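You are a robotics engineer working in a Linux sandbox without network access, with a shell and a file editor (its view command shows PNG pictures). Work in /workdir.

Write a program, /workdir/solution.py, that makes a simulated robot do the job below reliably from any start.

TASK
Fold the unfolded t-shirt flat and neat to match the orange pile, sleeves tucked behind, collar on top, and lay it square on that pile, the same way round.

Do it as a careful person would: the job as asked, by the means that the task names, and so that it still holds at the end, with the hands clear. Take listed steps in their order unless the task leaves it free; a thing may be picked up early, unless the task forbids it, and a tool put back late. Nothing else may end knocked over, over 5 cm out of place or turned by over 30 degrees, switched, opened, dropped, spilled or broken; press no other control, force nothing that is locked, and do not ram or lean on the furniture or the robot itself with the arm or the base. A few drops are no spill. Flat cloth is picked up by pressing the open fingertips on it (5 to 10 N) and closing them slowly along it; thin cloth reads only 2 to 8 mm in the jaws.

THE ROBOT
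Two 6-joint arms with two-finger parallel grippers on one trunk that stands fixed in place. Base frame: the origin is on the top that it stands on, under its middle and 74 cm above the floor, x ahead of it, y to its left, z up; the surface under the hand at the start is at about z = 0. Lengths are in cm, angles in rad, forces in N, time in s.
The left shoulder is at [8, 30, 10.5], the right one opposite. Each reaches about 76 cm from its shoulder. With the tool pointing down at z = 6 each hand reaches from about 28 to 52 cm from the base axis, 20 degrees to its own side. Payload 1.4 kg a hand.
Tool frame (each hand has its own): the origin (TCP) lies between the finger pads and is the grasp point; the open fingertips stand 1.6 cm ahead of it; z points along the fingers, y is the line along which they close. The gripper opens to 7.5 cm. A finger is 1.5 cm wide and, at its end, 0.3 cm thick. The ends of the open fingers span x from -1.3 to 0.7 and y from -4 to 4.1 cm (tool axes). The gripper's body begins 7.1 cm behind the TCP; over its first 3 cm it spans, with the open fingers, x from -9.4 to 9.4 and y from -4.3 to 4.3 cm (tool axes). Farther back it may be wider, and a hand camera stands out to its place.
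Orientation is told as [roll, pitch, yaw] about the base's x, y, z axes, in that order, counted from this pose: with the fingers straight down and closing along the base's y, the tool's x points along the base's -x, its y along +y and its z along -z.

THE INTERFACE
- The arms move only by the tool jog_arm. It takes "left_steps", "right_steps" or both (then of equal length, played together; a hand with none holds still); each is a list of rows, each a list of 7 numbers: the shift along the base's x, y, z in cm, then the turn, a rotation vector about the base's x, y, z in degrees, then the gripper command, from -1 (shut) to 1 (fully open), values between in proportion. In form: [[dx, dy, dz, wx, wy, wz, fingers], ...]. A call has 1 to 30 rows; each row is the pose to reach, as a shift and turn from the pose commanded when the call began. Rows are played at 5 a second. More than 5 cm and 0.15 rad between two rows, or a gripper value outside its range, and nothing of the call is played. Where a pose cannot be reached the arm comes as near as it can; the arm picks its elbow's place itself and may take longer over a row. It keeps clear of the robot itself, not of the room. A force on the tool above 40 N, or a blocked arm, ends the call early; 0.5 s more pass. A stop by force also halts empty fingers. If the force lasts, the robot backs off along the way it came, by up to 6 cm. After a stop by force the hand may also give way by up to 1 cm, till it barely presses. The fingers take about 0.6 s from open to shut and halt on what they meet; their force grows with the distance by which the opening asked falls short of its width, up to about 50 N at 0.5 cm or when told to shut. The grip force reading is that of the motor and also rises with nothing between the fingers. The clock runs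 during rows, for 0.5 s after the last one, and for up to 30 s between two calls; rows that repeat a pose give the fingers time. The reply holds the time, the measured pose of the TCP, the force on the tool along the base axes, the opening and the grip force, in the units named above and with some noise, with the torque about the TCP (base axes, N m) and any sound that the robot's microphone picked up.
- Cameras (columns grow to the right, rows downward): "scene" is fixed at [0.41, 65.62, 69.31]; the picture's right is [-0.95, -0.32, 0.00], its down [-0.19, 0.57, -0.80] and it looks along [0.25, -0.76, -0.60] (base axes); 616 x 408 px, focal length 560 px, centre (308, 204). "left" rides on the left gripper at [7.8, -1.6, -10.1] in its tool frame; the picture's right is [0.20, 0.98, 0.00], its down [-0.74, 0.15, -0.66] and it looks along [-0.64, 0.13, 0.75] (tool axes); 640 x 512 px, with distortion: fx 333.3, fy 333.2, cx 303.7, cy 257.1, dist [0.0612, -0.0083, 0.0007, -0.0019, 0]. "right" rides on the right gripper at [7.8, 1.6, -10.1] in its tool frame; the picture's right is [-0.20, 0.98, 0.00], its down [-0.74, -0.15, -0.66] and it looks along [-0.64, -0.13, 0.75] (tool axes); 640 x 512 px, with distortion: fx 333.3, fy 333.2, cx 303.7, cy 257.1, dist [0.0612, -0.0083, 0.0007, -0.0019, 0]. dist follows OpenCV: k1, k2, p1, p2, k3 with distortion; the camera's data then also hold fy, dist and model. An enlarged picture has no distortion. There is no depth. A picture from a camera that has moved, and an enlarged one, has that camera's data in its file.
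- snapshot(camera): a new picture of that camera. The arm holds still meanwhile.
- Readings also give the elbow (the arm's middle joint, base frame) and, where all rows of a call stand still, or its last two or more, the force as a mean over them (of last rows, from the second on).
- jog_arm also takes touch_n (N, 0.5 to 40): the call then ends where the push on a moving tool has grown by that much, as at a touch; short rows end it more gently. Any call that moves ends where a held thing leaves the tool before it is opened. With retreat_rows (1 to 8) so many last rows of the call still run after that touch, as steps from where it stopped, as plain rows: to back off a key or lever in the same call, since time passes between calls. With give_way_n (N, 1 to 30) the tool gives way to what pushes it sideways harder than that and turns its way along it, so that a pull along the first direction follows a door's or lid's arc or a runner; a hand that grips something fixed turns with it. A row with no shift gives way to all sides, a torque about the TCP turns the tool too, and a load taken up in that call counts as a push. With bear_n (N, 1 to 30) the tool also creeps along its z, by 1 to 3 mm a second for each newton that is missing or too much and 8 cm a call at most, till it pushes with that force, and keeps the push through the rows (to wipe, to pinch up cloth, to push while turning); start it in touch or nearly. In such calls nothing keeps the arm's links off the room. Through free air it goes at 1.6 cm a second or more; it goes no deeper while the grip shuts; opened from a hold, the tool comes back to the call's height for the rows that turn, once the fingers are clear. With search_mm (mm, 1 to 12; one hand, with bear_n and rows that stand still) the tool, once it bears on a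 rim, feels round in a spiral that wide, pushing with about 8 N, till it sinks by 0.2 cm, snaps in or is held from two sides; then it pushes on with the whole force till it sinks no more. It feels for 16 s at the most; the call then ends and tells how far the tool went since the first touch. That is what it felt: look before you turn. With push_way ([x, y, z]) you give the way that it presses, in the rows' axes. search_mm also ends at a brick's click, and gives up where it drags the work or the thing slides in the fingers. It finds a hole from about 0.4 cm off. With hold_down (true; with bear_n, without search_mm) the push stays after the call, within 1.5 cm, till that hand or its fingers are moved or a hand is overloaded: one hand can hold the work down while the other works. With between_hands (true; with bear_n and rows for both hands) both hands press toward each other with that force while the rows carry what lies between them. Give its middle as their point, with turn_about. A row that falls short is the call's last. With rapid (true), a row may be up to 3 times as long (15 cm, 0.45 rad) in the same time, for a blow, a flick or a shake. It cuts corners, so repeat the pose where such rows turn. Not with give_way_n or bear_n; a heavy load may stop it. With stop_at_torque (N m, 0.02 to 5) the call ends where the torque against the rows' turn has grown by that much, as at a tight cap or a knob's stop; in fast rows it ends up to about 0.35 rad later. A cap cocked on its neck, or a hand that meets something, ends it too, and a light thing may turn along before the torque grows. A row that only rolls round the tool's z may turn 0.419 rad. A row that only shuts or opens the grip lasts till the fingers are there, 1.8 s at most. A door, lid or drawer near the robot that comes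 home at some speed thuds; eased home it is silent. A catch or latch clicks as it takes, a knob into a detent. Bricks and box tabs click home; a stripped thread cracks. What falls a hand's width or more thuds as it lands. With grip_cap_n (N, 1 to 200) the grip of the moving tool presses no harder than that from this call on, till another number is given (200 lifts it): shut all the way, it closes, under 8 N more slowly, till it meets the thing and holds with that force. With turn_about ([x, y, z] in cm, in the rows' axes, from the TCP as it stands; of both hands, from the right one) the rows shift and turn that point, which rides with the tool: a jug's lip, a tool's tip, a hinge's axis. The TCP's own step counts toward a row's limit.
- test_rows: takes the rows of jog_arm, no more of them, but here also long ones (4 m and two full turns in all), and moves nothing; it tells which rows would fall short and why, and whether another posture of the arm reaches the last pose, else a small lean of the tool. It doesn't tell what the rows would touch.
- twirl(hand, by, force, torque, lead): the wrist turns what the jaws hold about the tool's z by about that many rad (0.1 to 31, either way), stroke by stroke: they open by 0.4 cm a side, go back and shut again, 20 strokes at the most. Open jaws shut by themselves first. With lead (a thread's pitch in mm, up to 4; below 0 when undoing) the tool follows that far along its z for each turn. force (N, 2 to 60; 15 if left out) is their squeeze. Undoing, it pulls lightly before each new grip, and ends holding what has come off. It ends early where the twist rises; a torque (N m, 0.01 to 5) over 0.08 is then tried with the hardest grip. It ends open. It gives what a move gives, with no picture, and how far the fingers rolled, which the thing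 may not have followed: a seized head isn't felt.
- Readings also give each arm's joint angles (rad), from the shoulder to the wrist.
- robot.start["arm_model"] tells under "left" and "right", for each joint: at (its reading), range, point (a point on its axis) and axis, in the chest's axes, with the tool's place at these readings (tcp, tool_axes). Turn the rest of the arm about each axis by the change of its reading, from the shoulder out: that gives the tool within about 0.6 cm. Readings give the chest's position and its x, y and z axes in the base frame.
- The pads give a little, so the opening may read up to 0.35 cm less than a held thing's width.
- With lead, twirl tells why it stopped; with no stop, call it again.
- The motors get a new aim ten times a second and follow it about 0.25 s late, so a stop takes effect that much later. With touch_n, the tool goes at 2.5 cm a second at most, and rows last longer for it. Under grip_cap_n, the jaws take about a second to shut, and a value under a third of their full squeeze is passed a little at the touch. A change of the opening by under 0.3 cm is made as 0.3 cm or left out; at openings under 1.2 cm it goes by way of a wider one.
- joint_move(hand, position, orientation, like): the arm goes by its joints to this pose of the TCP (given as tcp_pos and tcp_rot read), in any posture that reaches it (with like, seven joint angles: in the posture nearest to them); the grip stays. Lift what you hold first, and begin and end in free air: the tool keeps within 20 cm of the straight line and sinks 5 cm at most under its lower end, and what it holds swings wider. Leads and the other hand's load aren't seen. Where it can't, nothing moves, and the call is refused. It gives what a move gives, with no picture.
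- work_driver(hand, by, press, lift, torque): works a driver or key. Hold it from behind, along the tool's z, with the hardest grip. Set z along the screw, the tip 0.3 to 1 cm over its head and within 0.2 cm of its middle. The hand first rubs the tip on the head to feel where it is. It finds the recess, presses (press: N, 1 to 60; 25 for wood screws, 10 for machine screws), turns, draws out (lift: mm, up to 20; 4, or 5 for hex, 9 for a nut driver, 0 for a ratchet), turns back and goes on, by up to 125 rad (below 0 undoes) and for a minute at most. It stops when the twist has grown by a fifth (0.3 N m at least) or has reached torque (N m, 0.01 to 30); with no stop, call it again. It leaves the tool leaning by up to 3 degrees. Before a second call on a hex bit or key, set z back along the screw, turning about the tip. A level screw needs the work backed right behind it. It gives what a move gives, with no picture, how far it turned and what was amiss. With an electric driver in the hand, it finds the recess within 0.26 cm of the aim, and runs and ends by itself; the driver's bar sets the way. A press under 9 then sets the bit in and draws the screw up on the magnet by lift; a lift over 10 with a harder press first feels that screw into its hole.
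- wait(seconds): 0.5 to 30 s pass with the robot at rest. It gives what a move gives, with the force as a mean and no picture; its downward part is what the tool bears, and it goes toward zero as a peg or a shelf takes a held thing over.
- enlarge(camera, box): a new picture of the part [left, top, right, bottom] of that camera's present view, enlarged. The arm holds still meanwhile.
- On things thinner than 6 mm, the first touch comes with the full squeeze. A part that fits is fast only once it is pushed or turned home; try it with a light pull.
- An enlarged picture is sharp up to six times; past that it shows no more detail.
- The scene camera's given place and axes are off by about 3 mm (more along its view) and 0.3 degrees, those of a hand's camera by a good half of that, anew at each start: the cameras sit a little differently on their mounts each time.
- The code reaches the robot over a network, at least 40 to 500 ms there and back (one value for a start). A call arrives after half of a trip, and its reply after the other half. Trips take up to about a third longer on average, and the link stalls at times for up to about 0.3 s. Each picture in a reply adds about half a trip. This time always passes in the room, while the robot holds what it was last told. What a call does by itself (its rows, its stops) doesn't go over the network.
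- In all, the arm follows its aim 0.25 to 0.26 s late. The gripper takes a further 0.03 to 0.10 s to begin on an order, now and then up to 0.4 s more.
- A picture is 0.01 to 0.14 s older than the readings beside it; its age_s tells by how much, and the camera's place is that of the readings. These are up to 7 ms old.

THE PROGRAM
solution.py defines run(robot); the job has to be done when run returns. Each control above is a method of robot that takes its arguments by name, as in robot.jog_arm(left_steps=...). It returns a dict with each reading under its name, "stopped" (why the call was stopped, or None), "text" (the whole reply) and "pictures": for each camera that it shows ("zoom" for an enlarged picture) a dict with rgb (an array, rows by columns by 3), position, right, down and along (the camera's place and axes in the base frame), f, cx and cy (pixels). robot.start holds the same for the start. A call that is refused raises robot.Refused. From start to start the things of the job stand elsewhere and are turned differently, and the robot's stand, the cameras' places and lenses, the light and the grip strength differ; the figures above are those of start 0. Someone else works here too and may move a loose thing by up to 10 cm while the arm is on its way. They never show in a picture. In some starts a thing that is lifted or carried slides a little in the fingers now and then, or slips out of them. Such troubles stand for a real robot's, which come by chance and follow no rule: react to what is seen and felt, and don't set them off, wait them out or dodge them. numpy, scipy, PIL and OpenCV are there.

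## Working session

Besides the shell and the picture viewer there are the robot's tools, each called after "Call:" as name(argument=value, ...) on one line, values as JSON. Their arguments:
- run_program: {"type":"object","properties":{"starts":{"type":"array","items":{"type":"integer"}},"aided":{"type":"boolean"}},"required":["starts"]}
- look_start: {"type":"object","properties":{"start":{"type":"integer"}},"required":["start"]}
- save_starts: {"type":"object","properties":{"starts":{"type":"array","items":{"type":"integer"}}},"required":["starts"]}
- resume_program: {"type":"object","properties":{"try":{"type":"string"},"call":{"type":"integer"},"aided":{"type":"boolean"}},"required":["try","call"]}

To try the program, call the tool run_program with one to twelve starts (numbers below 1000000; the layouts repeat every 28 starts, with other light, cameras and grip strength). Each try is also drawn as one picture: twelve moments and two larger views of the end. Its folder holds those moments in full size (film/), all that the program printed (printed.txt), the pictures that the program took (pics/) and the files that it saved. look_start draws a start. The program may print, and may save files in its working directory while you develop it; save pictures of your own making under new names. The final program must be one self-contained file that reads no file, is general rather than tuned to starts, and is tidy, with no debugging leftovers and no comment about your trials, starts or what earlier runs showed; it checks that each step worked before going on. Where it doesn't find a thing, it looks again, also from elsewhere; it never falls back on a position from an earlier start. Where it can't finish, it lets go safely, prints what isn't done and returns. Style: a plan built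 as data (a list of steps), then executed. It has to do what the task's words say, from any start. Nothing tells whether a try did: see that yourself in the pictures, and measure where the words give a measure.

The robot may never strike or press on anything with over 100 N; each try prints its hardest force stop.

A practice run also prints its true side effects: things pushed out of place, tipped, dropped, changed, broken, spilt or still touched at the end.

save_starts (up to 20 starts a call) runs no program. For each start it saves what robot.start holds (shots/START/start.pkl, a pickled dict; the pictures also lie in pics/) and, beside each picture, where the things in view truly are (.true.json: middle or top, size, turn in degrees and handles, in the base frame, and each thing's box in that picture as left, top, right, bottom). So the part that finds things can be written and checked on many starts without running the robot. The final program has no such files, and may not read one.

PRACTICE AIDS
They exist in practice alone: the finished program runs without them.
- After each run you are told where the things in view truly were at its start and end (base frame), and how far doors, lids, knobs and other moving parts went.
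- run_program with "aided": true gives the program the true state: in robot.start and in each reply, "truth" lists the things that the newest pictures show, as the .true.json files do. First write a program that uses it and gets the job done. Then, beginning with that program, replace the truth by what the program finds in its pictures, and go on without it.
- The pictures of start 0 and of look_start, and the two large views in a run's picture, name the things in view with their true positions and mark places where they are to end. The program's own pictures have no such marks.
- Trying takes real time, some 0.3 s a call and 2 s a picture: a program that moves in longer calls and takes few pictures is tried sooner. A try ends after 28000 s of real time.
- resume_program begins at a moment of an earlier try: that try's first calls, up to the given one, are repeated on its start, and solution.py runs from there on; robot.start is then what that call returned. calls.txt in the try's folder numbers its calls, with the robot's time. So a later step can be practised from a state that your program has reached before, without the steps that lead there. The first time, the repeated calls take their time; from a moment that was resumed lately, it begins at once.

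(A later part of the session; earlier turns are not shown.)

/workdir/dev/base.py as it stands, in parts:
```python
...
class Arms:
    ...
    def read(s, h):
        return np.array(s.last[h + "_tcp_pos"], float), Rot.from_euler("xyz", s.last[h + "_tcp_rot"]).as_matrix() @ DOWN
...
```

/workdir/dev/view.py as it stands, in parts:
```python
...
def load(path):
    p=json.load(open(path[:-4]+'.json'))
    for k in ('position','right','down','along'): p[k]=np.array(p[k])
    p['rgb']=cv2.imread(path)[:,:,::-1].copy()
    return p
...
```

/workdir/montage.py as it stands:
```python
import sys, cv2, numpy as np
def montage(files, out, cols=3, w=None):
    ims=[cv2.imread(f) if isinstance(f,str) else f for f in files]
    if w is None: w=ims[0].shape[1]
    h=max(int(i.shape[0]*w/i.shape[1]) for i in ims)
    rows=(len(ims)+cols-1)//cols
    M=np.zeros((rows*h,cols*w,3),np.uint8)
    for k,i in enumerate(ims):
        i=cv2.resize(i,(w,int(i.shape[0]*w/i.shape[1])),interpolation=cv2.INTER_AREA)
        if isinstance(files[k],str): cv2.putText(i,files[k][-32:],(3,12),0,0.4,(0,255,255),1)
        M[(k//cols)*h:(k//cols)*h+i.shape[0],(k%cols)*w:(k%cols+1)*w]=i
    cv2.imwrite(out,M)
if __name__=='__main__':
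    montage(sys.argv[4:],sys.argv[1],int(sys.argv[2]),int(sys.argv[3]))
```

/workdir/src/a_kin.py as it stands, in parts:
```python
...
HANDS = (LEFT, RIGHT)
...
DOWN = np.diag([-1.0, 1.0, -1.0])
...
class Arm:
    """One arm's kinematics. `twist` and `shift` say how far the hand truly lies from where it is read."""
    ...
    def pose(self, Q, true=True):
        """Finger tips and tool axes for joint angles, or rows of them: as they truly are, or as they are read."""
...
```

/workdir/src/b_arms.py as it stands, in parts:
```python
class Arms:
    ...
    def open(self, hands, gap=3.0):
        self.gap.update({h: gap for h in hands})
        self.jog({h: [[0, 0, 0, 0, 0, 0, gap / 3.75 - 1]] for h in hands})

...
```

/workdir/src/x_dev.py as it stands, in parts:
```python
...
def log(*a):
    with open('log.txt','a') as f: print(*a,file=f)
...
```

```bash
cd /workdir; cat src/a_kin.py src/b_arms.py src/c_view.py src/x_dev.py
```

```text
"""Folds the crumpled t-shirt and lays it on the orange pile."""
import numpy as np
import cv2
from scipy.ndimage import binary_fill_holes, map_coordinates
from scipy.optimize import least_squares
from scipy.spatial import cKDTree
from scipy.spatial.transform import Rotation as Rot


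class Trouble(Exception):
    """A step did not work."""


def unit(deg):
    return np.array([np.cos(np.radians(deg)), np.sin(np.radians(deg))])


def bearing(v):
    return float(np.degrees(np.arctan2(v[1], v[0])))


def wrap(deg, period=360.0):
    return (deg + period / 2) % period - period / 2


def length(v):
    return np.linalg.norm(v, axis=-1)


def at(xy, z):
    return np.array([xy[0], xy[1], z], float)


def spun(points, deg):
    c, s = unit(deg)
    return np.asarray(points, float) @ np.array([[c, s], [-s, c]])


def axes(close, point=(0.0, 0.0, -1.0)):
    """Tool axes with the fingers along `point`, closing as nearly as may be along the bearing `close`."""
    z = np.asarray(point, float) / length(point)
    y = at(unit(close), 0)
    y = y - z * (y @ z)
    y /= length(y)
    return np.c_[np.cross(y, z), y, z]


def turned(R, about, deg):
    return Rot.from_rotvec(np.asarray(about, float) * deg, degrees=True).as_matrix() @ R


# ------------------------------------------------------------------------------------------------ the arms

LEFT, RIGHT = "left", "right"
HANDS = (LEFT, RIGHT)
OTHER = {LEFT: RIGHT, RIGHT: LEFT}
SIDE = {LEFT: 1.0, RIGHT: -1.0}
FOOT = {h: np.array([6.0, 30.0 * SIDE[h], 10.5]) for h in HANDS}
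UP = np.array([0.0, 0.0, 1.0])
DOWN = np.diag([-1.0, 1.0, -1.0])
LINKS, CRANK = np.array([26.4, 25.22, 7.4]), 0.24
TIP = np.array([4.4, 0.0, 18.23])           # the finger tips from the wrist, in tool axes
TIP_AHEAD = 1.6                             # the finger tips from the TCP
Q_LO = np.array([-2.55, -1.53, 0.04, -1.53, -1.53, -2.05])
Q_HI = np.array([2.55, 2.05, 3.05, 1.53, 1.53, 2.05])
# Balls (x, y, z, radius) that fill the left hand, from the finger tips in tool axes; the right one is its mirror image.
HAND_BALLS = np.array([[-4.4, 0, -18.2, 3.6], [-4.4, 0, -13.5, 3.4], [-7.5, 3, -9.5, 2.6], [-7.5, -3, -9.5, 2.6],
                       [-2, 3, -9.2, 2.6], [-2, -3, -9.2, 2.6], [4, -0.8, -12.2, 1.6], [8.5, -1.7, -12.3, 2.1],
                       [-1.2, 0, -5.0, 1.8]])
RADII = np.r_[4.5, 4.0, 4.0, 5.0, 5.0, 4.0, 4.0, 4.0, 3.6, HAND_BALLS[:, 3]]


def wrist_axes(W):
    """Tool axes in the arm's own plane for rows of (pitch, roll, spin)."""
    return Rot.from_euler("YXZ", W).as_matrix() @ DOWN


class Arm:
    """One arm's kinematics. `twist` and `shift` say how far the hand truly lies from where it is read."""

    def __init__(self, h):
        self.h, self.foot = h, FOOT[h]
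        self.twist, self.shift = np.zeros(3), np.zeros(3)

    def chain(self, Q):
        """Shoulder, elbow and both wrist joints; the slopes of the links; the turn of the arm's plane."""
        slope = np.c_[Q[:, 1], Q[:, 1] + Q[:, 2] - CRANK, Q[:, 1:4].sum(1)]
        plane = Rot.from_euler("z", Q[:, :1]).as_matrix()
        out = plane[:, None, :, 0]
        limbs = (np.sin(slope)[..., None] * out + np.cos(slope)[..., None] * UP) * LINKS[:, None]
        return self.foot + np.cumsum(np.concatenate([2 * out, limbs], 1), 1), slope, plane

    def pose(self, Q, true=True):
        """Finger tips and tool axes for joint angles, or rows of them: as they truly are, or as they are read."""
        rows = np.atleast_2d(Q)
        joints, slope, plane = self.chain(rows)
        W = np.c_[slope[:, 2] - np.pi, rows[:, 4:]]
        R = plane @ wrist_axes(W)
        tip = joints[:, 3] + R @ TIP
        if true:
            tip, R = tip + plane @ self.shift, plane @ wrist_axes(W + self.twist)
        return (tip, R) if np.ndim(Q) == 2 else (tip[0], R[0])

    def balls(self, Q):
        Q = np.atleast_2d(Q)
        joints, slope, plane = self.chain(Q)
        shoulder, elbow, fore, wrist = joints.transpose(1, 0, 2)
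        toward = lambda angle: np.sin(angle)[:, None] * plane[:, :, 0] + np.cos(angle)[:, None] * UP
        crank = elbow + 6.0 * toward(slope[:, 1] - 1.33)
        arm = [shoulder, (2 * shoulder + elbow) / 3, (shoulder + 2 * elbow) / 3, elbow, (2 * crank + elbow) / 3,
               (2 * crank + fore) / 3, (crank + 2 * fore) / 3, fore, wrist + 5.3 * toward(slope[:, 2] - np.pi / 2)]
        tip, R = self.pose(Q)
        hand = tip[:, None] + (HAND_BALLS[:, :3] * [1, SIDE[self.h], 1]) @ R.transpose(0, 2, 1)
        return np.concatenate([np.stack(arm, 1), hand], 1)

    def joints_for(self, tip, W):
        """Joint angles that put the finger tips at `tip` for rows of wrist angles, and by how much they fall short."""
        offset = wrist_axes(W) @ TIP + self.shift
        d = tip - self.foot
        far = np.hypot(d[0], d[1])
        aside = np.arcsin(np.clip(offset[:, 1] / far, -1, 1))
        last = W[:, 0] + np.pi
        r = far * np.cos(aside) - offset[:, 0] - 2.0 - LINKS[2] * np.sin(last)
        z = d[2] - offset[:, 2] - LINKS[2] * np.cos(last)
        c = np.clip((r * r + z * z - LINKS[0] ** 2 - LINKS[1] ** 2) / (2 * LINKS[0] * LINKS[1]), -1, 1)
        bend = np.arccos(c)
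        lift = np.arctan2(r, z) - np.arctan2(LINKS[1] * np.sin(bend), LINKS[0] + LINKS[1] * c)
        Q = np.c_[np.arctan2(d[1], d[0]) - aside, lift, bend + CRANK, last - lift - bend - CRANK, W[:, 1:]]
        return Q, np.maximum(0, np.hypot(r, z) + 0.6 - LINKS[0] - LINKS[1]) + np.maximum(0, np.abs(offset[:, 1]) + 1 - far)


class Arms:
    """Plans and plays the moves of both arms, clear of each other and of the room."""

    def __init__(self, robot):
        self.robot, self.last = robot, robot.start
        self.arm = {h: Arm(h) for h in HANDS}
        self.gap = {h: 7.5 for h in HANDS}
        self.walls = (70.0, -44.0)           # largest x, smallest y
        self.room = None                     # distance to the nearest thing that stands on the table, at given points
        self.rng = np.random.default_rng(0)

    def joints(self, h):
        j = self.last[h + "_joint angles"]
        return np.array([-j[0], j[1], j[3], j[4], j[5] - np.pi / 2, j[6]])

    def pose(self, h):
        return self.arm[h].pose(self.joints(h))

    def tip(self, h):
        return self.pose(h)[0]

    def balls(self, h, q=None):
        return self.arm[h].balls(self.joints(h) if q is None else q)[0]

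    def holds(self, h):
        return self.gap[h] == 0 and self.last[h + "_finger_gap"] > 0.1

    def crowding(self, balls, others):
        """By how many cm, summed, each row of balls comes too near the room or the other arm."""
        x, y, z = balls[:, 1:].transpose(2, 0, 1)
        r = RADII[1:]
        short = np.maximum(0, r + 1.2 - z) + np.maximum(0, x + r + 1 - self.walls[0])
        short += np.maximum(0, self.walls[1] + r + 1 - y) + np.maximum(0, r + 7 - np.hypot(np.maximum(x, 0), y))
        if self.room:
            short += np.maximum(0, r + 0.8 - np.hypot(self.room(balls[:, 1:, :2]), np.maximum(0, z - TUB_HEIGHT)))
        own = length(balls[:, 9:, None] - balls[:, None, :3]) - RADII[9:, None] - RADII[:3]
        apart = length(balls[:, 3:, None] - others[3:]) - RADII[3:, None] - RADII[3:]
        return short.sum(1) + np.maximum(0, 1.0 - own.min((1, 2))) + 2 * np.maximum(0, 3.0 - apart.min((1, 2)))

    def solve(self, h, tip, want, others=None, near=None, level=False, stiff=(1.0, 1.0)):
        """Joint angles that bring the finger tips to `tip` with axes like `want`; also their cost and their fault."""
        arm, others = self.arm[h], self.balls(OTHER[h]) if others is None else others
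        if near is None:
            best = Rot.from_matrix(turned(want, UP, -bearing(tip - arm.foot)) @ DOWN).as_euler("YXZ")
        else:
            best = np.r_[near[1:4].sum() - np.pi, near[4:]]
        for spread in (0.6, 0.4, 0.2, 0.1, 0.04, 0.015) if near is None else (0.2, 0.1, 0.04, 0.015):
            W = best + np.r_[np.zeros((1, 3)), self.rng.standard_normal((140, 3)) * spread]
            W[:, 1:] = np.clip(W[:, 1:], Q_LO[4:] + 0.04, Q_HI[4:] - 0.04)
            Q, fault = arm.joints_for(tip, W)
            fault += 20 * np.maximum(0, np.maximum(Q_LO + 0.04 - Q, Q - Q_HI + 0.04)).sum(1)
            fault += self.crowding(arm.balls(Q), others)
            R = arm.pose(Q)[1]
            cost = fault + stiff[0] * (1 - R[:, :, 2] @ want[:, 2]) + stiff[1] * (1 - R[:, :, 1] @ want[:, 1])
            if level:
                cost += 60 * R[:, 2, 1] ** 2
            if near is not None:
                cost += 0.1 * ((Q - near) ** 2).sum(1)
            i = int(np.argmin(cost))
            best = W[i]
        return np.clip(Q[i], Q_LO + 0.02, Q_HI - 0.02), cost[i], fault[i]

    def jog(self, rows, **options):
        steps = {h + "_steps": np.array(r, float).tolist() for h, r in rows.items()}
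        self.last = self.robot.jog_arm(**steps, **options)

    def rows(self, h, Q):
        """Rows for jog_arm from where the hand is through the joint angles Q, each within the allowed step."""
        tip0, R0 = self.arm[h].pose(self.joints(h), true=False)
        shift, turn, rows = np.zeros(3), Rot.identity(), []
        for tip, R in zip(*self.arm[h].pose(Q, true=False)):
            step = tip - tip0 - TIP_AHEAD * (R[:, 2] - R0[:, 2]) - shift
            shift = shift + step * min(1, 4.9 / max(length(step), 1e-9))
            step = (Rot.from_matrix(R @ R0.T) * turn.inv()).as_rotvec()
            turn = Rot.from_rotvec(step * min(1, 0.148 / max(length(step), 1e-9))) * turn
            rows.append([*shift, *turn.as_rotvec(degrees=True), self.gap[h] / 3.75 - 1])
        return rows

    def play(self, paths, speed, hold=0, **options):
        """Moves through rows of joint angles, cut into even steps, at `speed` cm/s at most. False if it was stopped."""
        ways = {h: np.vstack([self.joints(h), Q]) for h, Q in paths.items()}
        n = len(next(iter(ways.values())))
        along = lambda Q, t: np.stack([np.interp(t, np.arange(n), q) for q in Q.T], 1)
        fine = np.linspace(0, n - 1, 12 * (n - 1) + 1)
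        need = np.full(len(fine) - 1, 1e-6)
        for h, Q in ways.items():
            tip, R = self.arm[h].pose(along(Q, fine))
            turn = Rot.from_matrix(R[1:] @ R[:-1].transpose(0, 2, 1)).magnitude()
            need = np.maximum(need, np.maximum(length(np.diff(tip, axis=0)) * 5 / speed, turn / 0.135))
        clock = np.r_[0, np.cumsum(need)]
        times = np.interp(np.linspace(0, clock[-1], int(np.ceil(clock[-1])) + 1)[1:], clock, fine)
        times = np.r_[times, times[-1:].repeat(hold)]
        for part in np.array_split(times, int(np.ceil(len(times) / 30))):
            self.jog({h: self.rows(h, along(Q, part)) for h, Q in ways.items()}, **options)
            if self.last["stopped"]:
                return False
        return True

    def route(self, keys, start=None, stiff=(1.0, 1.0)):
        """Joint angles along straight lines through keys {hand: (tip, axes)}, and the worst fault on the way."""
        q = {h: self.joints(h) for h in HANDS} | (start or {})
        was = {h: self.arm[h].pose(q[h]) for h in keys[0]}
        paths, worst = {h: [] for h in was}, 0.0
        for key in keys:
            spin = {h: Rot.from_matrix(key[h][1] @ was[h][1].T).as_rotvec() for h in was}
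            n = int(max(max(length(key[h][0] - was[h][0]) / 6, length(spin[h]) / 0.4) for h in was)) + 1
            for t in np.arange(1, n + 1) / n:
                for h, (tip, R) in was.items():
                    want = Rot.from_rotvec(spin[h] * t).as_matrix() @ R
                    q[h], _, fault = self.solve(h, tip + t * (key[h][0] - tip), want,
                                                self.balls(OTHER[h], q[OTHER[h]]), q[h], stiff=stiff)
                    paths[h].append(q[h])
                worst = max(worst, fault)
            was = key
        return paths, worst

    def carry(self, keys, speed=15.0, hold=0, stiff=(1.0, 1.0), **options):
        paths, worst = self.route(keys, stiff=stiff)
        if worst > 4.0:
            raise Trouble("a move would not keep clear")
        if not self.play(paths, speed, hold, **options):
            raise Trouble("a move was stopped: " + str(self.last["stopped"]))

    def reach(self, h, goal, speed=24.0, hold=0):
        """Goes by the joints through free air, by way of one more posture where the direct way is not clear."""
        arm, start, others = self.arm[h], self.joints(h), self.balls(OTHER[h])
        ends = arm.pose(np.array([start, goal]))[0]
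        t = np.linspace(0, 1, 9)[1:, None]
        vias = np.r_[np.zeros((1, 6)), self.rng.standard_normal((150, 6)) * [0.4, 0.4, 0.4, 0.4, 0.2, 0.1]]
        vias = np.clip((start + goal) / 2 + vias, Q_LO + 0.04, Q_HI - 0.04)
        costs = []
        for via in vias:
            Q = np.r_[start + t * (via - start), via + t * (goal - via)]
            tips = arm.pose(Q)[0]
            floor = np.minimum((ends[:, 2] - 1 + 0.7 * length(tips[:, None, :2] - ends[:, :2])).min(1), TRAVEL_HEIGHT)
            fault = (self.crowding(arm.balls(Q), others) + np.maximum(0, floor - tips[:, 2])).sum()
            costs.append(fault + 3 * (length(via - start) + length(goal - via)))
            if fault == 0 and len(costs) == 1:
                break
        if not self.play({h: [vias[int(np.argmin(costs))], goal]}, speed, hold):
            raise Trouble("the arm was stopped on its way")

    def go(self, h, tip, close, point=(0.0, 0.0, -1.0), hold=0):
        options = [self.solve(h, np.asarray(tip, float), axes(c, point)) for c in (close, close + 180)]
        self.reach(h, min(options, key=lambda o: o[1])[0], hold=hold)

    def open(self, hands, gap=3.0):
        self.gap.update({h: gap for h in hands})
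        self.jog({h: [[0, 0, 0, 0, 0, 0, gap / 3.75 - 1]] for h in hands})

    def shift(self, hands, by, speed=15.0):
        self.carry([{h: (self.tip(h) + by, self.pose(h)[1]) for h in hands}], speed)

    def let_go(self, hands, up=9.0, gap=3.0):
        self.open(hands, gap)
        self.shift(hands, UP * up, 20.0)

    def grasp_plan(self, h, tip, close, others=None, turn=0.0):
        """Cost, fault and posture of the best pinch that closes along `close` and may then turn by `turn` degrees."""
        options = []
        for c in (close, close + 180):
            q, cost, fault = self.solve(h, tip, axes(c), others, level=True)
            options.append((cost + max(0, abs(q[5] + np.radians(turn)) - 1.7), fault, q))
        return min(options, key=lambda o: o[0])

    def press_and_shut(self, h, force=7.0):
        steps = [1.0] * 5 + [0.75, 0.5, 0.0]
        self.jog({h: [[0, 0, 0, 0, 0, 0, self.gap[h] * s / 3.75 - 1] for s in steps]}, bear_n=force, push_way=[0, 0, -1])
        self.gap[h] = 0


TUB_HEIGHT = 7.0
TRAVEL_HEIGHT = 12.0


# ------------------------------------------------------------------------------------------------ pictures

CAMERA_AT = np.array([7.8, -1.6, -11.7])    # the left hand's camera from the finger tips, and its right, down and along
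CAMERA_AXES = np.array([[0.202, 0.979, 0.0], [-0.738, 0.152, -0.657], [-0.643, 0.133, 0.754]])


def view_posture(arms, h, centre, half, side=None):
    """A posture from which the hand's camera sees an upright box on the table, as steeply as may be."""
    arm, others, mirror = arms.arm[h], arms.balls(OTHER[h]), np.array([1, SIDE[h], 1])
    ring = np.array([(1, 0), (-1, 0), (0, 1), (0, -1), (0.85, 0.85), (-0.85, 0.85), (0.85, -0.85), (-0.85, -0.85)])
    points = np.c_[centre + ring * half, np.zeros(8)]
    found = []
    for sign in (1, 0, -1) if side is None else (side,):
        mean = np.array([np.radians(bearing(centre - arm.foot[:2])), 0, 1.3, 1.4, -0.4 * sign, 1.5 * sign])
        spread = np.array([0.5, 0.3, 0.4, 0.2, 0.4, 0.4])
        for _ in range(12):
            Q = np.clip(mean + spread * arms.rng.standard_normal((300, 6)), Q_LO + 0.08, Q_HI - 0.08)
            Q[:, 1] = np.maximum(Q[:, 1], -0.35)
            tip, R = arm.pose(Q)
            eye = tip + R @ (CAMERA_AT * mirror)
            d = (points - eye[:, None]) @ R @ (CAMERA_AXES * mirror).T
            u, v = (d[..., :2] / np.maximum(d[..., 2:], 1)).transpose(2, 0, 1)
            outside = np.maximum(0, np.maximum(np.abs(u) - 0.84, np.maximum(-0.72 - v, v + 0.2))).sum(1)
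            cost = 40 * outside + 30 * length(eye[:, :2] - centre) / np.maximum(eye[:, 2], 1) + 0.1 * eye[:, 2]
            cost += 5 * (np.maximum(0, 18 - tip[:, 2]) + arms.crowding(arm.balls(Q), others))
            cost += 0.5 * length(Q - arms.joints(h))
            order = np.argsort(cost)[:25]
            mean, spread = Q[order].mean(0), Q[order].std(0) * 1.3 + 1e-3
        found.append((cost[order[0]], Q[order[0]]))
    return min(found, key=lambda f: f[0])[1]

import time, pickle
def log(*a):
    with open('log.txt','a') as f: print(*a,file=f)
_jog=Arms.jog
def jog(self,rows,**o):
    t=time.time();t0=self.last['time'];aim={h:np.array(self.last[h+'_tcp_pos'])+r[-1][:3] for h,r in rows.items()}
    _jog(self,rows,**o)
    for h in rows: log(f"t={self.last['time']} real {time.time()-t:.0f}/{self.last['time']-t0:.1f}",h[0],'tip',self.tip(h).round(1),'err',(self.last[h+'_tcp_pos']-aim[h]).round(1),'q',self.joints(h).round(1),'F',self.last[h+'_force'],'gap',self.last[h+'_finger_gap'],self.last[h+'_grip_force'])
    extra=[l for l in self.last['text'].split('\n') if not l.startswith(('left_','right_','time','chest','left joints','right joints','hardest','stops so'))]
    if extra: log('   >>',extra)
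Arms.jog=jog
L_,R_=HANDS
A=lambda *v:np.array(v,float)
```

```bash
cd /workdir; cat dev/fake.py dev/view.py dev/calib4.py; cat > /tmp/chk.py <<'E'
import pickle,sys,itertools
import numpy as np
exec(open('src/a_kin.py').read())
L=pickle.load(open('runs/012_start2/log.pkl','rb'))
print(len(L),[type(x) for x in L][:3])
for h in HANDS:
    a=Arm(h)
    E=[e for e in L[5:] if e['hand']==h]
    res=[]
    for s in itertools.product((1,-1),repeat=3):
        err=0;er=0
        for e in E:
            l=e['last'];j=l[h+'_joint angles']
            q=np.array([s[0]*j[0],j[1],j[3],j[4],s[1]*(j[5]-np.pi/2),s[2]*j[6]])
            tip,R=a.pose(q,False)
            err+=np.linalg.norm(tip-1.6*R[:,2]-l[h+'_tcp_pos'])
            Rr=Rot.from_euler('xyz',l[h+'_tcp_rot']).as_matrix()@DOWN
            er+=np.degrees(Rot.from_matrix(R@Rr.T).magnitude())
        res.append((round(err/len(E),2),round(er/len(E),2),s))
    print(h,len(E),sorted(res)[:3])
E
python3 /tmp/chk.py
```

```text
# kinematic stand-in for dry runs:  python3 dev/fake.py [lx ly lz rx ry rz]
import sys,numpy as np,os
sys.path.insert(0,'/workdir');os.chdir('/tmp');open('log.txt','w').close()
import solution as S
from solution import *
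class Fake:
    class Refused(Exception):pass
    def __init__(s):
        s.t=0;s.p={LEFT:[np.array([30,62,22.]),axes(140,(.3,.4,-.8))],RIGHT:[np.array([38,-20,25.]),axes(110,(.6,.2,-.7))]};s.g={h:7.5 for h in HANDS};s.start=s.r()
    def r(s):
        d={'time':round(s.t,1),'stopped':None,'text':'time'}
        for h,(p,R) in s.p.items(): d.update({h+'_tcp_pos':p.copy(),h+'_tcp_rot':Rot.from_matrix(R@DOWN).as_euler('xyz'),h+'_finger_gap':max(.3,s.g[h]),h+'_force':0,h+'_grip_force':0})
        return d
    def jog_arm(s,**k):
        for h in HANDS:
            if h+'_steps' in k:
                r=np.array(k[h+'_steps'][-1]);n=len(k[h+'_steps']);s.p[h]=[s.p[h][0]+r[:3],Rot.from_rotvec(r[3:6],degrees=True).as_matrix()@s.p[h][1]];s.g[h]=(r[6]+1)*3.75
        s.t+=n*.2+.5
        return s.r()
    def wait(s,**k):return s.r()
    snapshot=enlarge=wait
import time;t=time.time()
try: run(Fake())
finally: print(open('log.txt').read(),time.time()-t)
import numpy as np, cv2, json
def load(path):
    p=json.load(open(path[:-4]+'.json'))
    for k in ('position','right','down','along'): p[k]=np.array(p[k])
    p['rgb']=cv2.imread(path)[:,:,::-1].copy()
    return p
def project(p,P):
    d=np.asarray(P,float)-p['position']
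    z=d@p['along'];zz=np.maximum(z,1e-3)
    x=d@p['right']/zz;y=d@p['down']/zz
    r2=x*x+y*y
    if 'dist' in p:
        k1,k2,p1,p2,k3=p['dist'];s=1+k1*r2+k2*r2*r2+k3*r2**3
        x,y=x*s+2*p1*x*y+p2*(r2+2*x*x),y*s+p1*(r2+2*y*y)+2*p2*x*y
    uv=np.stack([p['cx']+p['f']*x,p['cy']+p.get('fy',p['f'])*y],-1)
    uv[(z<1)|(r2>3)]=-1e4
    return uv
def ray(p,uv):
    K=np.array([[p['f'],0,p['cx']],[0,p.get('fy',p['f']),p['cy']],[0,0,1]])
    n=cv2.undistortPoints(np.array(uv,float).reshape(-1,1,2),K,np.array(p.get('dist',[0]*5),float)).reshape(-1,2)
    return n[:,:1]*p['right']+n[:,1:]*p['down']+p['along']
def ground(p,uv,z=0):
    r=ray(p,uv);return p['position']+r*((z-p['position'][2])/r[:,2:])
def top(p,x=(-10,70),y=(-50,110),z=0,s=6,grid=True):
    X,Y=np.meshgrid(np.arange(x[1],x[0],-1/s),np.arange(y[1],y[0],-1/s),indexing='ij')
    uv=project(p,np.stack([X,Y,X*0+z],-1)).astype(np.float32)
    im=cv2.remap(p['rgb'],uv[...,0],uv[...,1],cv2.INTER_LINEAR)[:,:,::-1].copy()
    if grid:
        for a in range(int(np.ceil(x[0]/10))*10,int(x[1]),10):
            for b in range(int(np.ceil(y[0]/10))*10,int(y[1]),10):
                cv2.circle(im,(int((y[1]-b)*s),int((x[1]-a)*s)),1,(255,255,0),-1)
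            cv2.putText(im,str(a),(0,int((x[1]-a)*s)),0,.35,(255,255,0))
        for b in range(int(np.ceil(y[0]/10))*10,int(y[1]),10): cv2.putText(im,str(b),(int((y[1]-b)*s),10),0,.35,(255,255,0))
    return im
import sys; sys.path.insert(0,'/workdir/dev'); sys.path.insert(0,'/workdir')
from view import *
from base import *
from scipy.optimize import least_squares
from scipy.ndimage import map_coordinates
S=5.;X0,X1,Y0,Y1=-6,70,-42,80
GX,GY=np.meshgrid(np.arange(X0,X1,1/S),np.arange(Y0,Y1,1/S),indexing='ij')
G=np.stack([GX,GY,GX*0],-1)
def wood(p):
    f=cv2.GaussianBlur(p['rgb'],(0,0),1).astype(np.float32)+2
    a=np.log(f[...,0]/f[...,1]);b=np.log(f[...,1]/f[...,2])
    m=(a>.12)&(a<.4)&(b>.25)&(b<.75)&(f[...,0]>80)
    return cv2.erode(m.astype(np.uint8),np.ones((7,7)),borderValue=0)
def band(p):
    uv=project(p,G).astype(np.float32)
    g=cv2.remap(np.log(p['rgb'].astype(np.float32).mean(2)+5),uv[...,0],uv[...,1],cv2.INTER_LINEAR)
    m=cv2.remap(wood(p),uv[...,0],uv[...,1],cv2.INTER_NEAREST).astype(np.float32)
    B=lambda s:cv2.GaussianBlur(g*m,(0,0),s)/(cv2.GaussianBlur(m,(0,0),s)+1e-6)
    m2=cv2.erode(m,np.ones((7,7)))
    return np.clip(B(1.1)-B(4.5),-.06,.06)*m2,m2
def fit(e,ref,refm):
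    p=e['pic'];h=e['hand'];tcp=np.array(e['last'][h+'_tcp_pos'])
    b,m=band(p)
    m=m*(np.linalg.norm(G-p['position'],axis=2)<3.2*p['position'][2])
    i,j=np.nonzero(m)
    if len(i)<3000: return None
    k=np.random.default_rng(0).choice(len(i),6000)
    v=b[i[k],j[k]];d=G[i[k],j[k]]-p['position']
    def pts(x,n):
        R=Rot.from_rotvec(x[:3],degrees=True).as_matrix()
        C=tcp+R@(p['position']-tcp)+x[3:];r=d[:n]@R.T
        P=C-r*(C[2]/np.minimum(r[:,2:],-1))
        return (P[:,0]-X0)*S,(P[:,1]-Y0)*S
    def score(x,n=1500):
        a,c=pts(x,n);a=np.clip(a+.5,0,ref.shape[0]-1).astype(int);c=np.clip(c+.5,0,ref.shape[1]-1).astype(int)
        r=ref[a,c];return r@v[:n]/np.sqrt((r@r+1e-9)*(v[:n]@v[:n]))
    rng=np.random.default_rng(1)
    X=np.c_[rng.uniform(-7,7,(6000,3)),rng.normal(0,.4,(6000,3))]
    sc=np.array([score(x) for x in X]);out=[]
    def res(x):
        a,c=pts(x,6000);r=map_coordinates(ref,[a,c],order=1);w=map_coordinates(refm,[a,c],order=1)
        return np.r_[(r-v*w)/.02,x[3:]*.5]
    for x in X[np.argsort(-sc)[:12]]:
        r=least_squares(res,x,diff_step=None,max_nfev=25,x_scale=1.)
        out.append((score(r.x,6000),r))
    out.sort(key=lambda t:-t[0]);r=out[0][1]
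    sd=np.sqrt(np.diag(np.linalg.inv(r.jac.T@r.jac)))*2
    return out[0][0],r.x,sd
if __name__=='__main__':
    L=pickle.load(open(sys.argv[1]+'/log.pkl','rb'))
    B=[band(e['pic']) for e in L[:5]]
    w=sum(m for b,m in B);ref=sum(b for b,m in B)/np.maximum(w,1);refm=(w>0).astype(np.float32)
    OUT=[]
    for e in L[5:]:
        r=fit(e,ref,refm);h=e['hand']
        R=Rot.from_euler('xyz',e['last'][h+'_tcp_rot']).as_matrix()@DOWN
        q=ik(h,e['last'][h+'_tcp_pos'],R)
        if r is None: continue
        OUT.append((h,q,R,r))
        print(h[0],q.round(2),f'{r[0]:.2f}','rot',r[1][:3].round(1),'tool',(R.T@r[1][:3]).round(1),'tr',r[1][3:].round(1),'sd',r[2].round(1),flush=True)
    pickle.dump(OUT,open(sys.argv[1]+'/fit.pkl','wb'))
30 [<class 'dict'>, <class 'dict'>, <class 'dict'>]
left 15 [(np.float64(0.05), np.float64(0.11), (-1, 1, 1)), (np.float64(5.15), np.float64(85.74), (-1, 1, -1)), (np.float64(5.69), np.float64(19.83), (-1, -1, 1))]
right 10 [(np.float64(0.05), np.float64(0.1), (1, -1, -1)), (np.float64(4.75), np.float64(76.54), (1, -1, 1)), (np.float64(5.47), np.float64(19.22), (1, 1, -1))]
```

```bash
cd /workdir; cat runs/034_start27/solution.py | sed -n '/^def hover/,$p' | head -220; grep -n "^def \|^class \|    def " runs/034_start27/solution.py
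```

```text
30:def unit(deg):
34:def bearing(v):
38:def wrap(deg, period=360.0):
42:def at(xy, z):
46:def forward(h, Q):
64:def inverse(h, tip, R):
81:def axes(close, point=(0.0, 0.0, -1.0)):
90:def turned(R, about, deg):
94:class Trouble(Exception):
98:class Arms:
101:    def __init__(self, robot):
108:    def pose(self, h):
112:    def tip(self, h):
115:    def joints(self, h):
118:    def holds(self, h):
121:    def crowding(self, balls, others):
134:    def solve(self, h, tip, want, others, near=None, level=False, stiff=(1.0, 1.0)):
136:        def cost(R):
157:    def balls(self, h, q=None):
160:    def play(self, paths, speed, hold=0, **options):
182:    def rows(self, h, tips, R):
194:    def jog(self, rows, **options):
197:    def route(self, keys, start=None, stiff=(1.0, 1.0), level=False):
217:    def carry(self, keys, speed=15.0, hold=0, stiff=(1.0, 1.0), level=False, **options):
223:    def reach(self, h, goal, speed=23.0, hold=0):
240:    def open(self, hands, gap=2.5):
244:    def grasp_plan(self, h, tip, close, others=None, turn=0.0, lean=None):
254:    def hover(self, h, q, height=7.0, gap=3.5):
261:    def press_and_shut(self, hands, force=6.0):
267:    def lift(self, hands, by, speed=15.0):
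270:    def pinch(self, h, xy, close, z=0.0, gap=3.5, **plan):
282:    def let_go(self, hands, up=8.0, gap=2.5):
287:def log(*a):
290:def jog(self,rows,**o):
297:def truth(a,c='scene'):
302:def resumed(robot):
307:def goto(a,h,tip,close,point=(0,0,-1)):
309:def park(a): goto(a,RIGHT,[38,-20,24],110,(.6,.2,-.7))
310:def look(a,box=(290,0,470,170)): a.robot.enlarge(camera='scene',box=list(box))
311:def side_look(a):
313:def view_pose(h,c,rx,ry,vmax=230,sign=1):
328:def overhead(a,c,r=20):
332:def flip(a,h,p,t,tilt=40,hgt=.55,gap=3.0,z=0,zend=1.5,close=None,push=0):
344:def run(robot):
```

```bash
cd /workdir; sed -i 's|return np.array(\[-j\[0\], j\[1\], j\[3\], j\[4\], j\[5\] - np.pi / 2, j\[6\]\])|return np.array([-SIDE[h] * j[0], j[1], j[3], j[4], SIDE[h] * (j[5] - np.pi / 2), SIDE[h] * j[6]])|' src/b_arms.py; grep -n "SIDE\[h\] \* j" src/b_arms.py; sed -n 244,400p runs/034_start27/solution.py; cat dev/layouts.py; cat shots/0/pics/*scene*.true.json 2>/dev/null | head -80; ls shots/0 shots/0/pics
```

```text
16:        return np.array([-SIDE[h] * j[0], j[1], j[3], j[4], SIDE[h] * (j[5] - np.pi / 2), SIDE[h] * j[6]])
    def grasp_plan(self, h, tip, close, others=None, turn=0.0, lean=None):
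        """The best posture for a pinch that closes along `close` and may then turn by `turn` degrees."""
        others = self.balls(OTHER[h]) if others is None else others
        options = []
        for c in (close, close + 180):
            want = axes(c) if lean is None else axes(c, at(lean, -1))
            q, cost, fault = self.solve(h, tip, want, others, level=True, stiff=(0.5, 1.0))
            options.append((cost + max(0, abs(q[5] + np.radians(turn)) - 1.7), fault, q))
        return min(options, key=lambda o: o[0])

    def hover(self, h, q, height=7.0, gap=3.5):
        """Brings the open hand down from above to the posture q."""
        tip, R = (a[0] for a in forward(h, q)[:2])
        self.gap[h] = gap
        self.reach(h, self.solve(h, tip + [0, 0, height], R, self.balls(OTHER[h]), q)[0])
        self.play({h: [q]}, 12.0)

    def press_and_shut(self, hands, force=6.0):
        steps = [1.0] * 4 + [0.66, 0.33, 0.0]
        self.jog({h: [[0, 0, 0, 0, 0, 0, self.gap[h] * s / 3.75 - 1] for s in steps] for h in hands},
                 bear_n=force, push_way=[0, 0, -1])
        self.gap.update({h: 0 for h in hands})

    def lift(self, hands, by, speed=15.0):
        self.carry([{h: (self.tip(h) + [0, 0, by], self.pose(h)[1]) for h in hands}], speed)

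    def pinch(self, h, xy, close, z=0.0, gap=3.5, **plan):
        """Pinches cloth that lies at xy, pressing on it as the fingers shut."""
        _, fault, q = self.grasp_plan(h, at(xy, z + 0.8), close, **plan)
        if fault > 1.5:
            raise Trouble("the place to pinch is out of reach")
        for wider in (0.0, 0.8, 1.6):
            self.hover(h, q, 3.0 if wider else 7.0, gap + wider)
            self.press_and_shut([h])
            if self.holds(h):
                return
        raise Trouble("the pinch caught nothing")

    def let_go(self, hands, up=8.0, gap=2.5):
        self.open(hands, gap)
        self.lift(hands, up)

import time, pickle
def log(*a):
    with open('log.txt','a') as f: print(*a,file=f)
_jog=Arms.jog
def jog(self,rows,**o):
    t=time.time();t0=self.last['time'];aim={h:np.array(self.last[h+'_tcp_pos'])+r[-1][:3] for h,r in rows.items()}
    _jog(self,rows,**o)
    for h in rows: log(f"t={self.last['time']} real {time.time()-t:.0f}/{self.last['time']-t0:.1f}",h[0],'tip',self.tip(h).round(1),'err',(self.last[h+'_tcp_pos']-aim[h]).round(1),'q',self.joints(h).round(1),'F',self.last[h+'_force'],'gap',self.last[h+'_finger_gap'],self.last[h+'_grip_force'])
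    extra=[l for l in self.last['text'].split('\n') if not l.startswith(('left_','right_','time','chest','left joints','right joints','hardest','stops so'))]
    if extra: log('   >>',extra);print('>>',self.last['time'],str(extra)[:200])
Arms.jog=jog
def truth(a,c='scene'):
    r=a.robot.snapshot(camera=c)
    for t in r.get('truth',[]):
        if t['name']=='orange t-shirt':
            log('   shirt',{k:t[k] for k in ('own_corners','neck','lies_open','top_z')});return t
def resumed(robot):
    a=Arms(robot);a.last=robot.wait(seconds=0.5)
    a.gap={h:(0 if a.last[h+'_finger_gap']<1.2 else a.last[h+'_finger_gap']) for h in HANDS}
    a.blocks=[(np.array([20.6,-8]),-81,np.array([14,8.3]),7),(np.array([43.3,-24.5]),-90,np.array([14,8.3]),6),(np.array([43.3,88]),-90,np.array([14,8.3]),6)]
    return a
def goto(a,h,tip,close,point=(0,0,-1)):
    a.reach(h,min((a.solve(h,np.array(tip,float),axes(c,point),a.balls(OTHER[h])) for c in (close,close+180)),key=lambda t:t[1])[0])
def park(a): goto(a,RIGHT,[38,-20,24],110,(.6,.2,-.7))
def look(a,box=(290,0,470,170)): a.robot.enlarge(camera='scene',box=list(box))
def side_look(a):
    goto(a,LEFT,[30,62,22],140,(.3,.4,-.8));look(a)
def view_pose(h,c,rx,ry,vmax=230,sign=1):
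    CAM={'left':(np.array([7.8,-1.6,-11.7]),np.array([[.202,.979,0],[-.738,.152,-.657],[-.643,.133,.754]])),'right':(np.array([7.8,1.6,-11.7]),np.array([[-.202,.979,0],[-.738,-.152,-.657],[-.643,-.133,.754]]))}
    c=np.array(c,float)
    pts=np.array([[c[0]+a*rx,c[1]+b*ry,0] for a,b in ((1,0),(-1,0),(0,1),(0,-1),(.8,.8),(-.8,.8),(.8,-.8),(-.8,-.8))])
    rng=np.random.default_rng(0)
    mean=np.array([np.radians(bearing(c-FOOT[h][:2])),0,1.3,1.4,-.4*sign,1.5*sign]);sd=np.array([.6,.3,.4,.2,.5,.6])
    for it in range(14):
        Q=np.clip(mean+sd*rng.standard_normal((1000,6)),Q_LO+.08,Q_HI-.08)
        Q[:,1]=np.maximum(Q[:,1],-.35)
        p,R,_=forward(h,Q);C=p+R@CAM[h][0];d=(pts[None]-C[:,None])@R@CAM[h][1].T
        zz=np.maximum(d[...,2],1);u=d[...,0]/zz*333+304;v=d[...,1]/zz*333+257
        out=np.maximum(0,np.maximum(np.maximum(15-u,u-625),np.maximum(15-v,v-vmax))).sum(1)
        f=out*.1+np.hypot(*(C[:,:2]-c[:2]).T)/np.maximum(C[:,2],1)*50+.1*C[:,2]+np.maximum(0,22-p[:,2])*5+np.maximum(0,20-np.hypot(*(p-FOOT[h])[:,:2].T))*5
        best=Q[np.argsort(f)[:60]];mean=best.mean(0);sd=best.std(0)*1.2+1e-3
    return best[0]
def overhead(a,c,r=20):
    a.gap[LEFT]=7.5;a.reach(LEFT,view_pose(LEFT,c,r,r,220),hold=2);truth(a,LEFT)
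L_,R_=HANDS
A=lambda *v:np.array(v,float)
def flip(a,h,p,t,tilt=40,hgt=.55,gap=3.0,z=0,zend=1.5,close=None,push=0):
    p,t=A(*p),A(*t);d=t-p;u=d/np.linalg.norm(d)
    a.pinch(h,p,bearing(d) if close is None else close,gap=gap,z=z)
    p0,R=a.pose(h);truth(a,h);z0=z+.5
    ax=A(-u[1],u[0],0);r=np.linalg.norm(d)/2
    keys=[]
    for s in np.linspace(0,1,7)[1:]:
        c=(1-np.cos(np.pi*s))/2
        keys.append({h:(at(p+d*c,z0+(zend-z0)*c+hgt*r*np.sin(np.pi*s)),turned(R,ax,tilt*c))})
    a.carry(keys,speed=10,hold=1);truth(a,h)
    a.open([h],gap+.5)
    a.carry([{h:(a.tip(h)+at(u*2,2),a.pose(h)[1])},{h:(a.tip(h)+at(u*3,8),a.pose(h)[1])}])
def run(robot):
    a=resumed(robot)
    flip(a,L_,[33.6,47.6],[33.8,26.5],zend=1.5)
    side_look(a)
    flip(a,L_,[56.5,40.6],[56.3,30.8],hgt=.8)
    side_look(a)
    flip(a,L_,[31,5.3],[32.5,29.5],zend=2.5)
    side_look(a)
    flip(a,L_,[55.5,11.6],[56,22],hgt=.8)
    side_look(a);truth(a)
import json,glob,numpy as np,cv2,pickle
def things(s):
    T={}
    for f in sorted(glob.glob(f'/workdir/shots/{s}/pics/*.true.json')):
        for t in json.load(open(f))['things']:
            if 'size' in t: T[t['name']+str(round(t['centre'][2]))]=t
    return T
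def rect(t):
    a=np.radians(t['yaw']);u=np.array([np.cos(a),np.sin(a)]);v=np.array([-u[1],u[0]])
    return np.array([np.array(t['centre'][:2])+i*u*t['size'][0]/2+j*v*t['size'][1]/2 for i,j in ((1,1),(1,-1),(-1,-1),(-1,1))])
if __name__=='__main__':
    S=5;ims={o:np.full((85*S,150*S,3),255,np.uint8) for o in (0,10,20)}
    px=lambda P:np.int32(np.c_[(100-P[:,1])*S,(75-P[:,0])*S])
    for s in range(28):
        T=things(s)
        o=10 if s in (1,7,9,17,26) else 20 if s in (2,5,13,15,16,18,24) else 0
        for k,t in T.items():
            cv2.polylines(ims[o],[px(rect(t))],True,(0,120,255) if 'folded' in k else (90,90,90),1)
        print(s,o,[(k[:7],t['centre'][:2],t['yaw']) for k,t in T.items() if 'laundry' in k or k.endswith('shirt3')])
    for o,im in ims.items():
        for y in (30,-30):
            for r in (22,60): cv2.circle(im,tuple(map(int,px(np.array([[6,y]]))[0])),r*S,(0,160,0),1)
        for x in range(0,71,10):
            for y in range(-40,101,10): cv2.circle(im,tuple(map(int,px(np.array([[x,y]]))[0])),1,(255,0,0),-1)
            cv2.putText(im,str(x),(0,(75-x)*S),0,.35,(255,0,0))
        for y in range(-40,101,10): cv2.putText(im,str(y),((100-y)*S,10),0,.35,(255,0,0))
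    cv2.imwrite('/tmp/m.png',np.vstack([np.hstack([ims[0],ims[10]]),np.hstack([ims[20],ims[20]*0])]))
{"time_s": 0.0, "things": [{"name": "orange t-shirt", "centre": [20.2, 0.0, 3.9], "corners": [[13.7, -4.3, 7.1], [25.5, -8.7, 1.8], [24.4, 9.1, 0.9], [16.0, 10.6, 0.8]], "top_z": 11.5, "own_corners": [[22.7, 4.9, 0.5], [21.7, -1.6, 0.6], [21.6, -8.6, 0.5], [16.6, 7.1, 0.5]], "lies_open": 0.17, "neck": [20.4, -5.5, 4.5], "box": [303, 224, 369, 331]}, {"name": "red napkin", "centre": [43.3, -31.1, 2.0], "corners": [[35.8, -24.8, 1.0], [36.0, -38.1, 2.3], [51.3, -37.0, 0.7], [51.2, -24.7, 0.5]], "top_z": 5.6, "own_corners": [[35.5, -36.4, 2.3], [51.3, -37.0, 0.7], [51.2, -24.7, 0.5], [35.8, -24.8, 1.0]], "lies_open": 0.24, "box": [256, 142, 299, 182]}, {"name": "napkin tub", "centre": [43.3, -24.5, 3.0], "size": [28.0, 16.6, 6.0], "yaw": -90.0, "tilt": 0, "foot_top_z": [0.0, 6.0], "box": [234, 128, 308, 195]}, {"name": "green napkin", "centre": [43.4, -17.8, 2.0], "corners": [[35.4, -12.8, 0.5], [36.3, -26.6, 0.6], [50.9, -25.8, 0.6], [51.2, -11.7, 2.5]], "top_z": 5.3, "own_corners": [[36.3, -26.6, 0.6], [50.9, -25.8, 0.6], [51.2, -12.2, 0.7], [35.4, -12.8, 0.5]], "lies_open": 0.27}, {"name": "laundry tub", "centre": [20.7, 0.0, 3.5], "size": [28.0, 16.6, 7.0], "yaw": -95.0, "tilt": 0, "foot_top_z": [0.0, 7.0], "box": [238, 203, 389, 351]}]}shots/0:
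pics
start.pkl

shots/0/pics:
000_left.json
000_left.png
000_left.true.json
000_right.json
000_right.png
000_right.true.json
000_scene.json
000_scene.png
000_scene.true.json
```

```bash
cd /workdir; python3 dev/layouts.py; python3 montage.py /tmp/m2.png 4 480 shots/0/pics/000_scene.png shots/0/pics/000_left.png shots/0/pics/000_right.png shots/1/pics/000_scene.png shots/2/pics/000_scene.png shots/2/pics/000_left.png shots/2/pics/000_right.png shots/3/pics/000_scene.png shots/4/pics/000_scene.png shots/5/pics/000_scene.png shots/6/pics/000_scene.png shots/7/pics/000_scene.png shots/8/pics/000_scene.png shots/9/pics/000_scene.png shots/10/pics/000_scene.png shots/27/pics/000_scene.png
```

```text
0 0 [('laundry', [20.7, 0.0], -95.0)]
1 10 [('laundry', [21.6, -11.1], -102.0)]
2 20 [('laundry', [21.7, -25.0], -96.0)]
3 0 [('laundry', [19.2, -3.1], -110.0)]
4 0 [('laundry', [21.4, -3.5], -104.0)]
5 20 [('folded ', [26.3, 40.1], -86.0), ('laundry', [21.8, -21.4], -89.0)]
6 0 [('laundry', [20.8, -3.4], -76.0)]
7 10 [('laundry', [23.6, -17.1], -96.0), ('folded ', [21.9, 50.7], -72.0)]
8 0 [('laundry', [19.7, -0.9], -81.0)]
9 10 [('laundry', [20.9, -12.5], -95.0)]
10 0 [('laundry', [19.2, -2.2], -75.0)]
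11 0 [('laundry', [19.0, -4.7], -85.0)]
12 0 [('laundry', [20.5, -4.1], -103.0)]
13 20 [('laundry', [21.3, -26.9], -88.0)]
14 0 [('laundry', [20.4, -7.5], -78.0)]
15 20 [('laundry', [22.3, -26.7], -86.0)]
16 20 [('folded ', [26.0, 42.2], -93.0), ('laundry', [23.3, -19.5], -84.0)]
17 10 [('laundry', [22.9, -13.1], -97.0), ('folded ', [21.8, 50.8], -64.0)]
18 20 [('folded ', [27.1, 41.3], -90.0), ('laundry', [22.4, -25.1], -82.0)]
19 0 [('laundry', [21.7, -3.1], -98.0)]
20 0 [('laundry', [19.8, -4.3], -107.0)]
21 0 [('laundry', [20.4, -6.2], -94.0)]
22 0 [('laundry', [19.4, -4.5], -105.0)]
23 0 [('laundry', [21.2, -0.9], -77.0)]
24 20 [('laundry', [21.5, -25.2], -84.0), ('folded ', [19.0, 53.4], -91.0)]
25 0 [('laundry', [21.2, -7.8], -77.0)]
26 10 [('laundry', [22.5, -18.1], -87.0)]
27 0 [('laundry', [20.6, -8.0], -81.0)]
```

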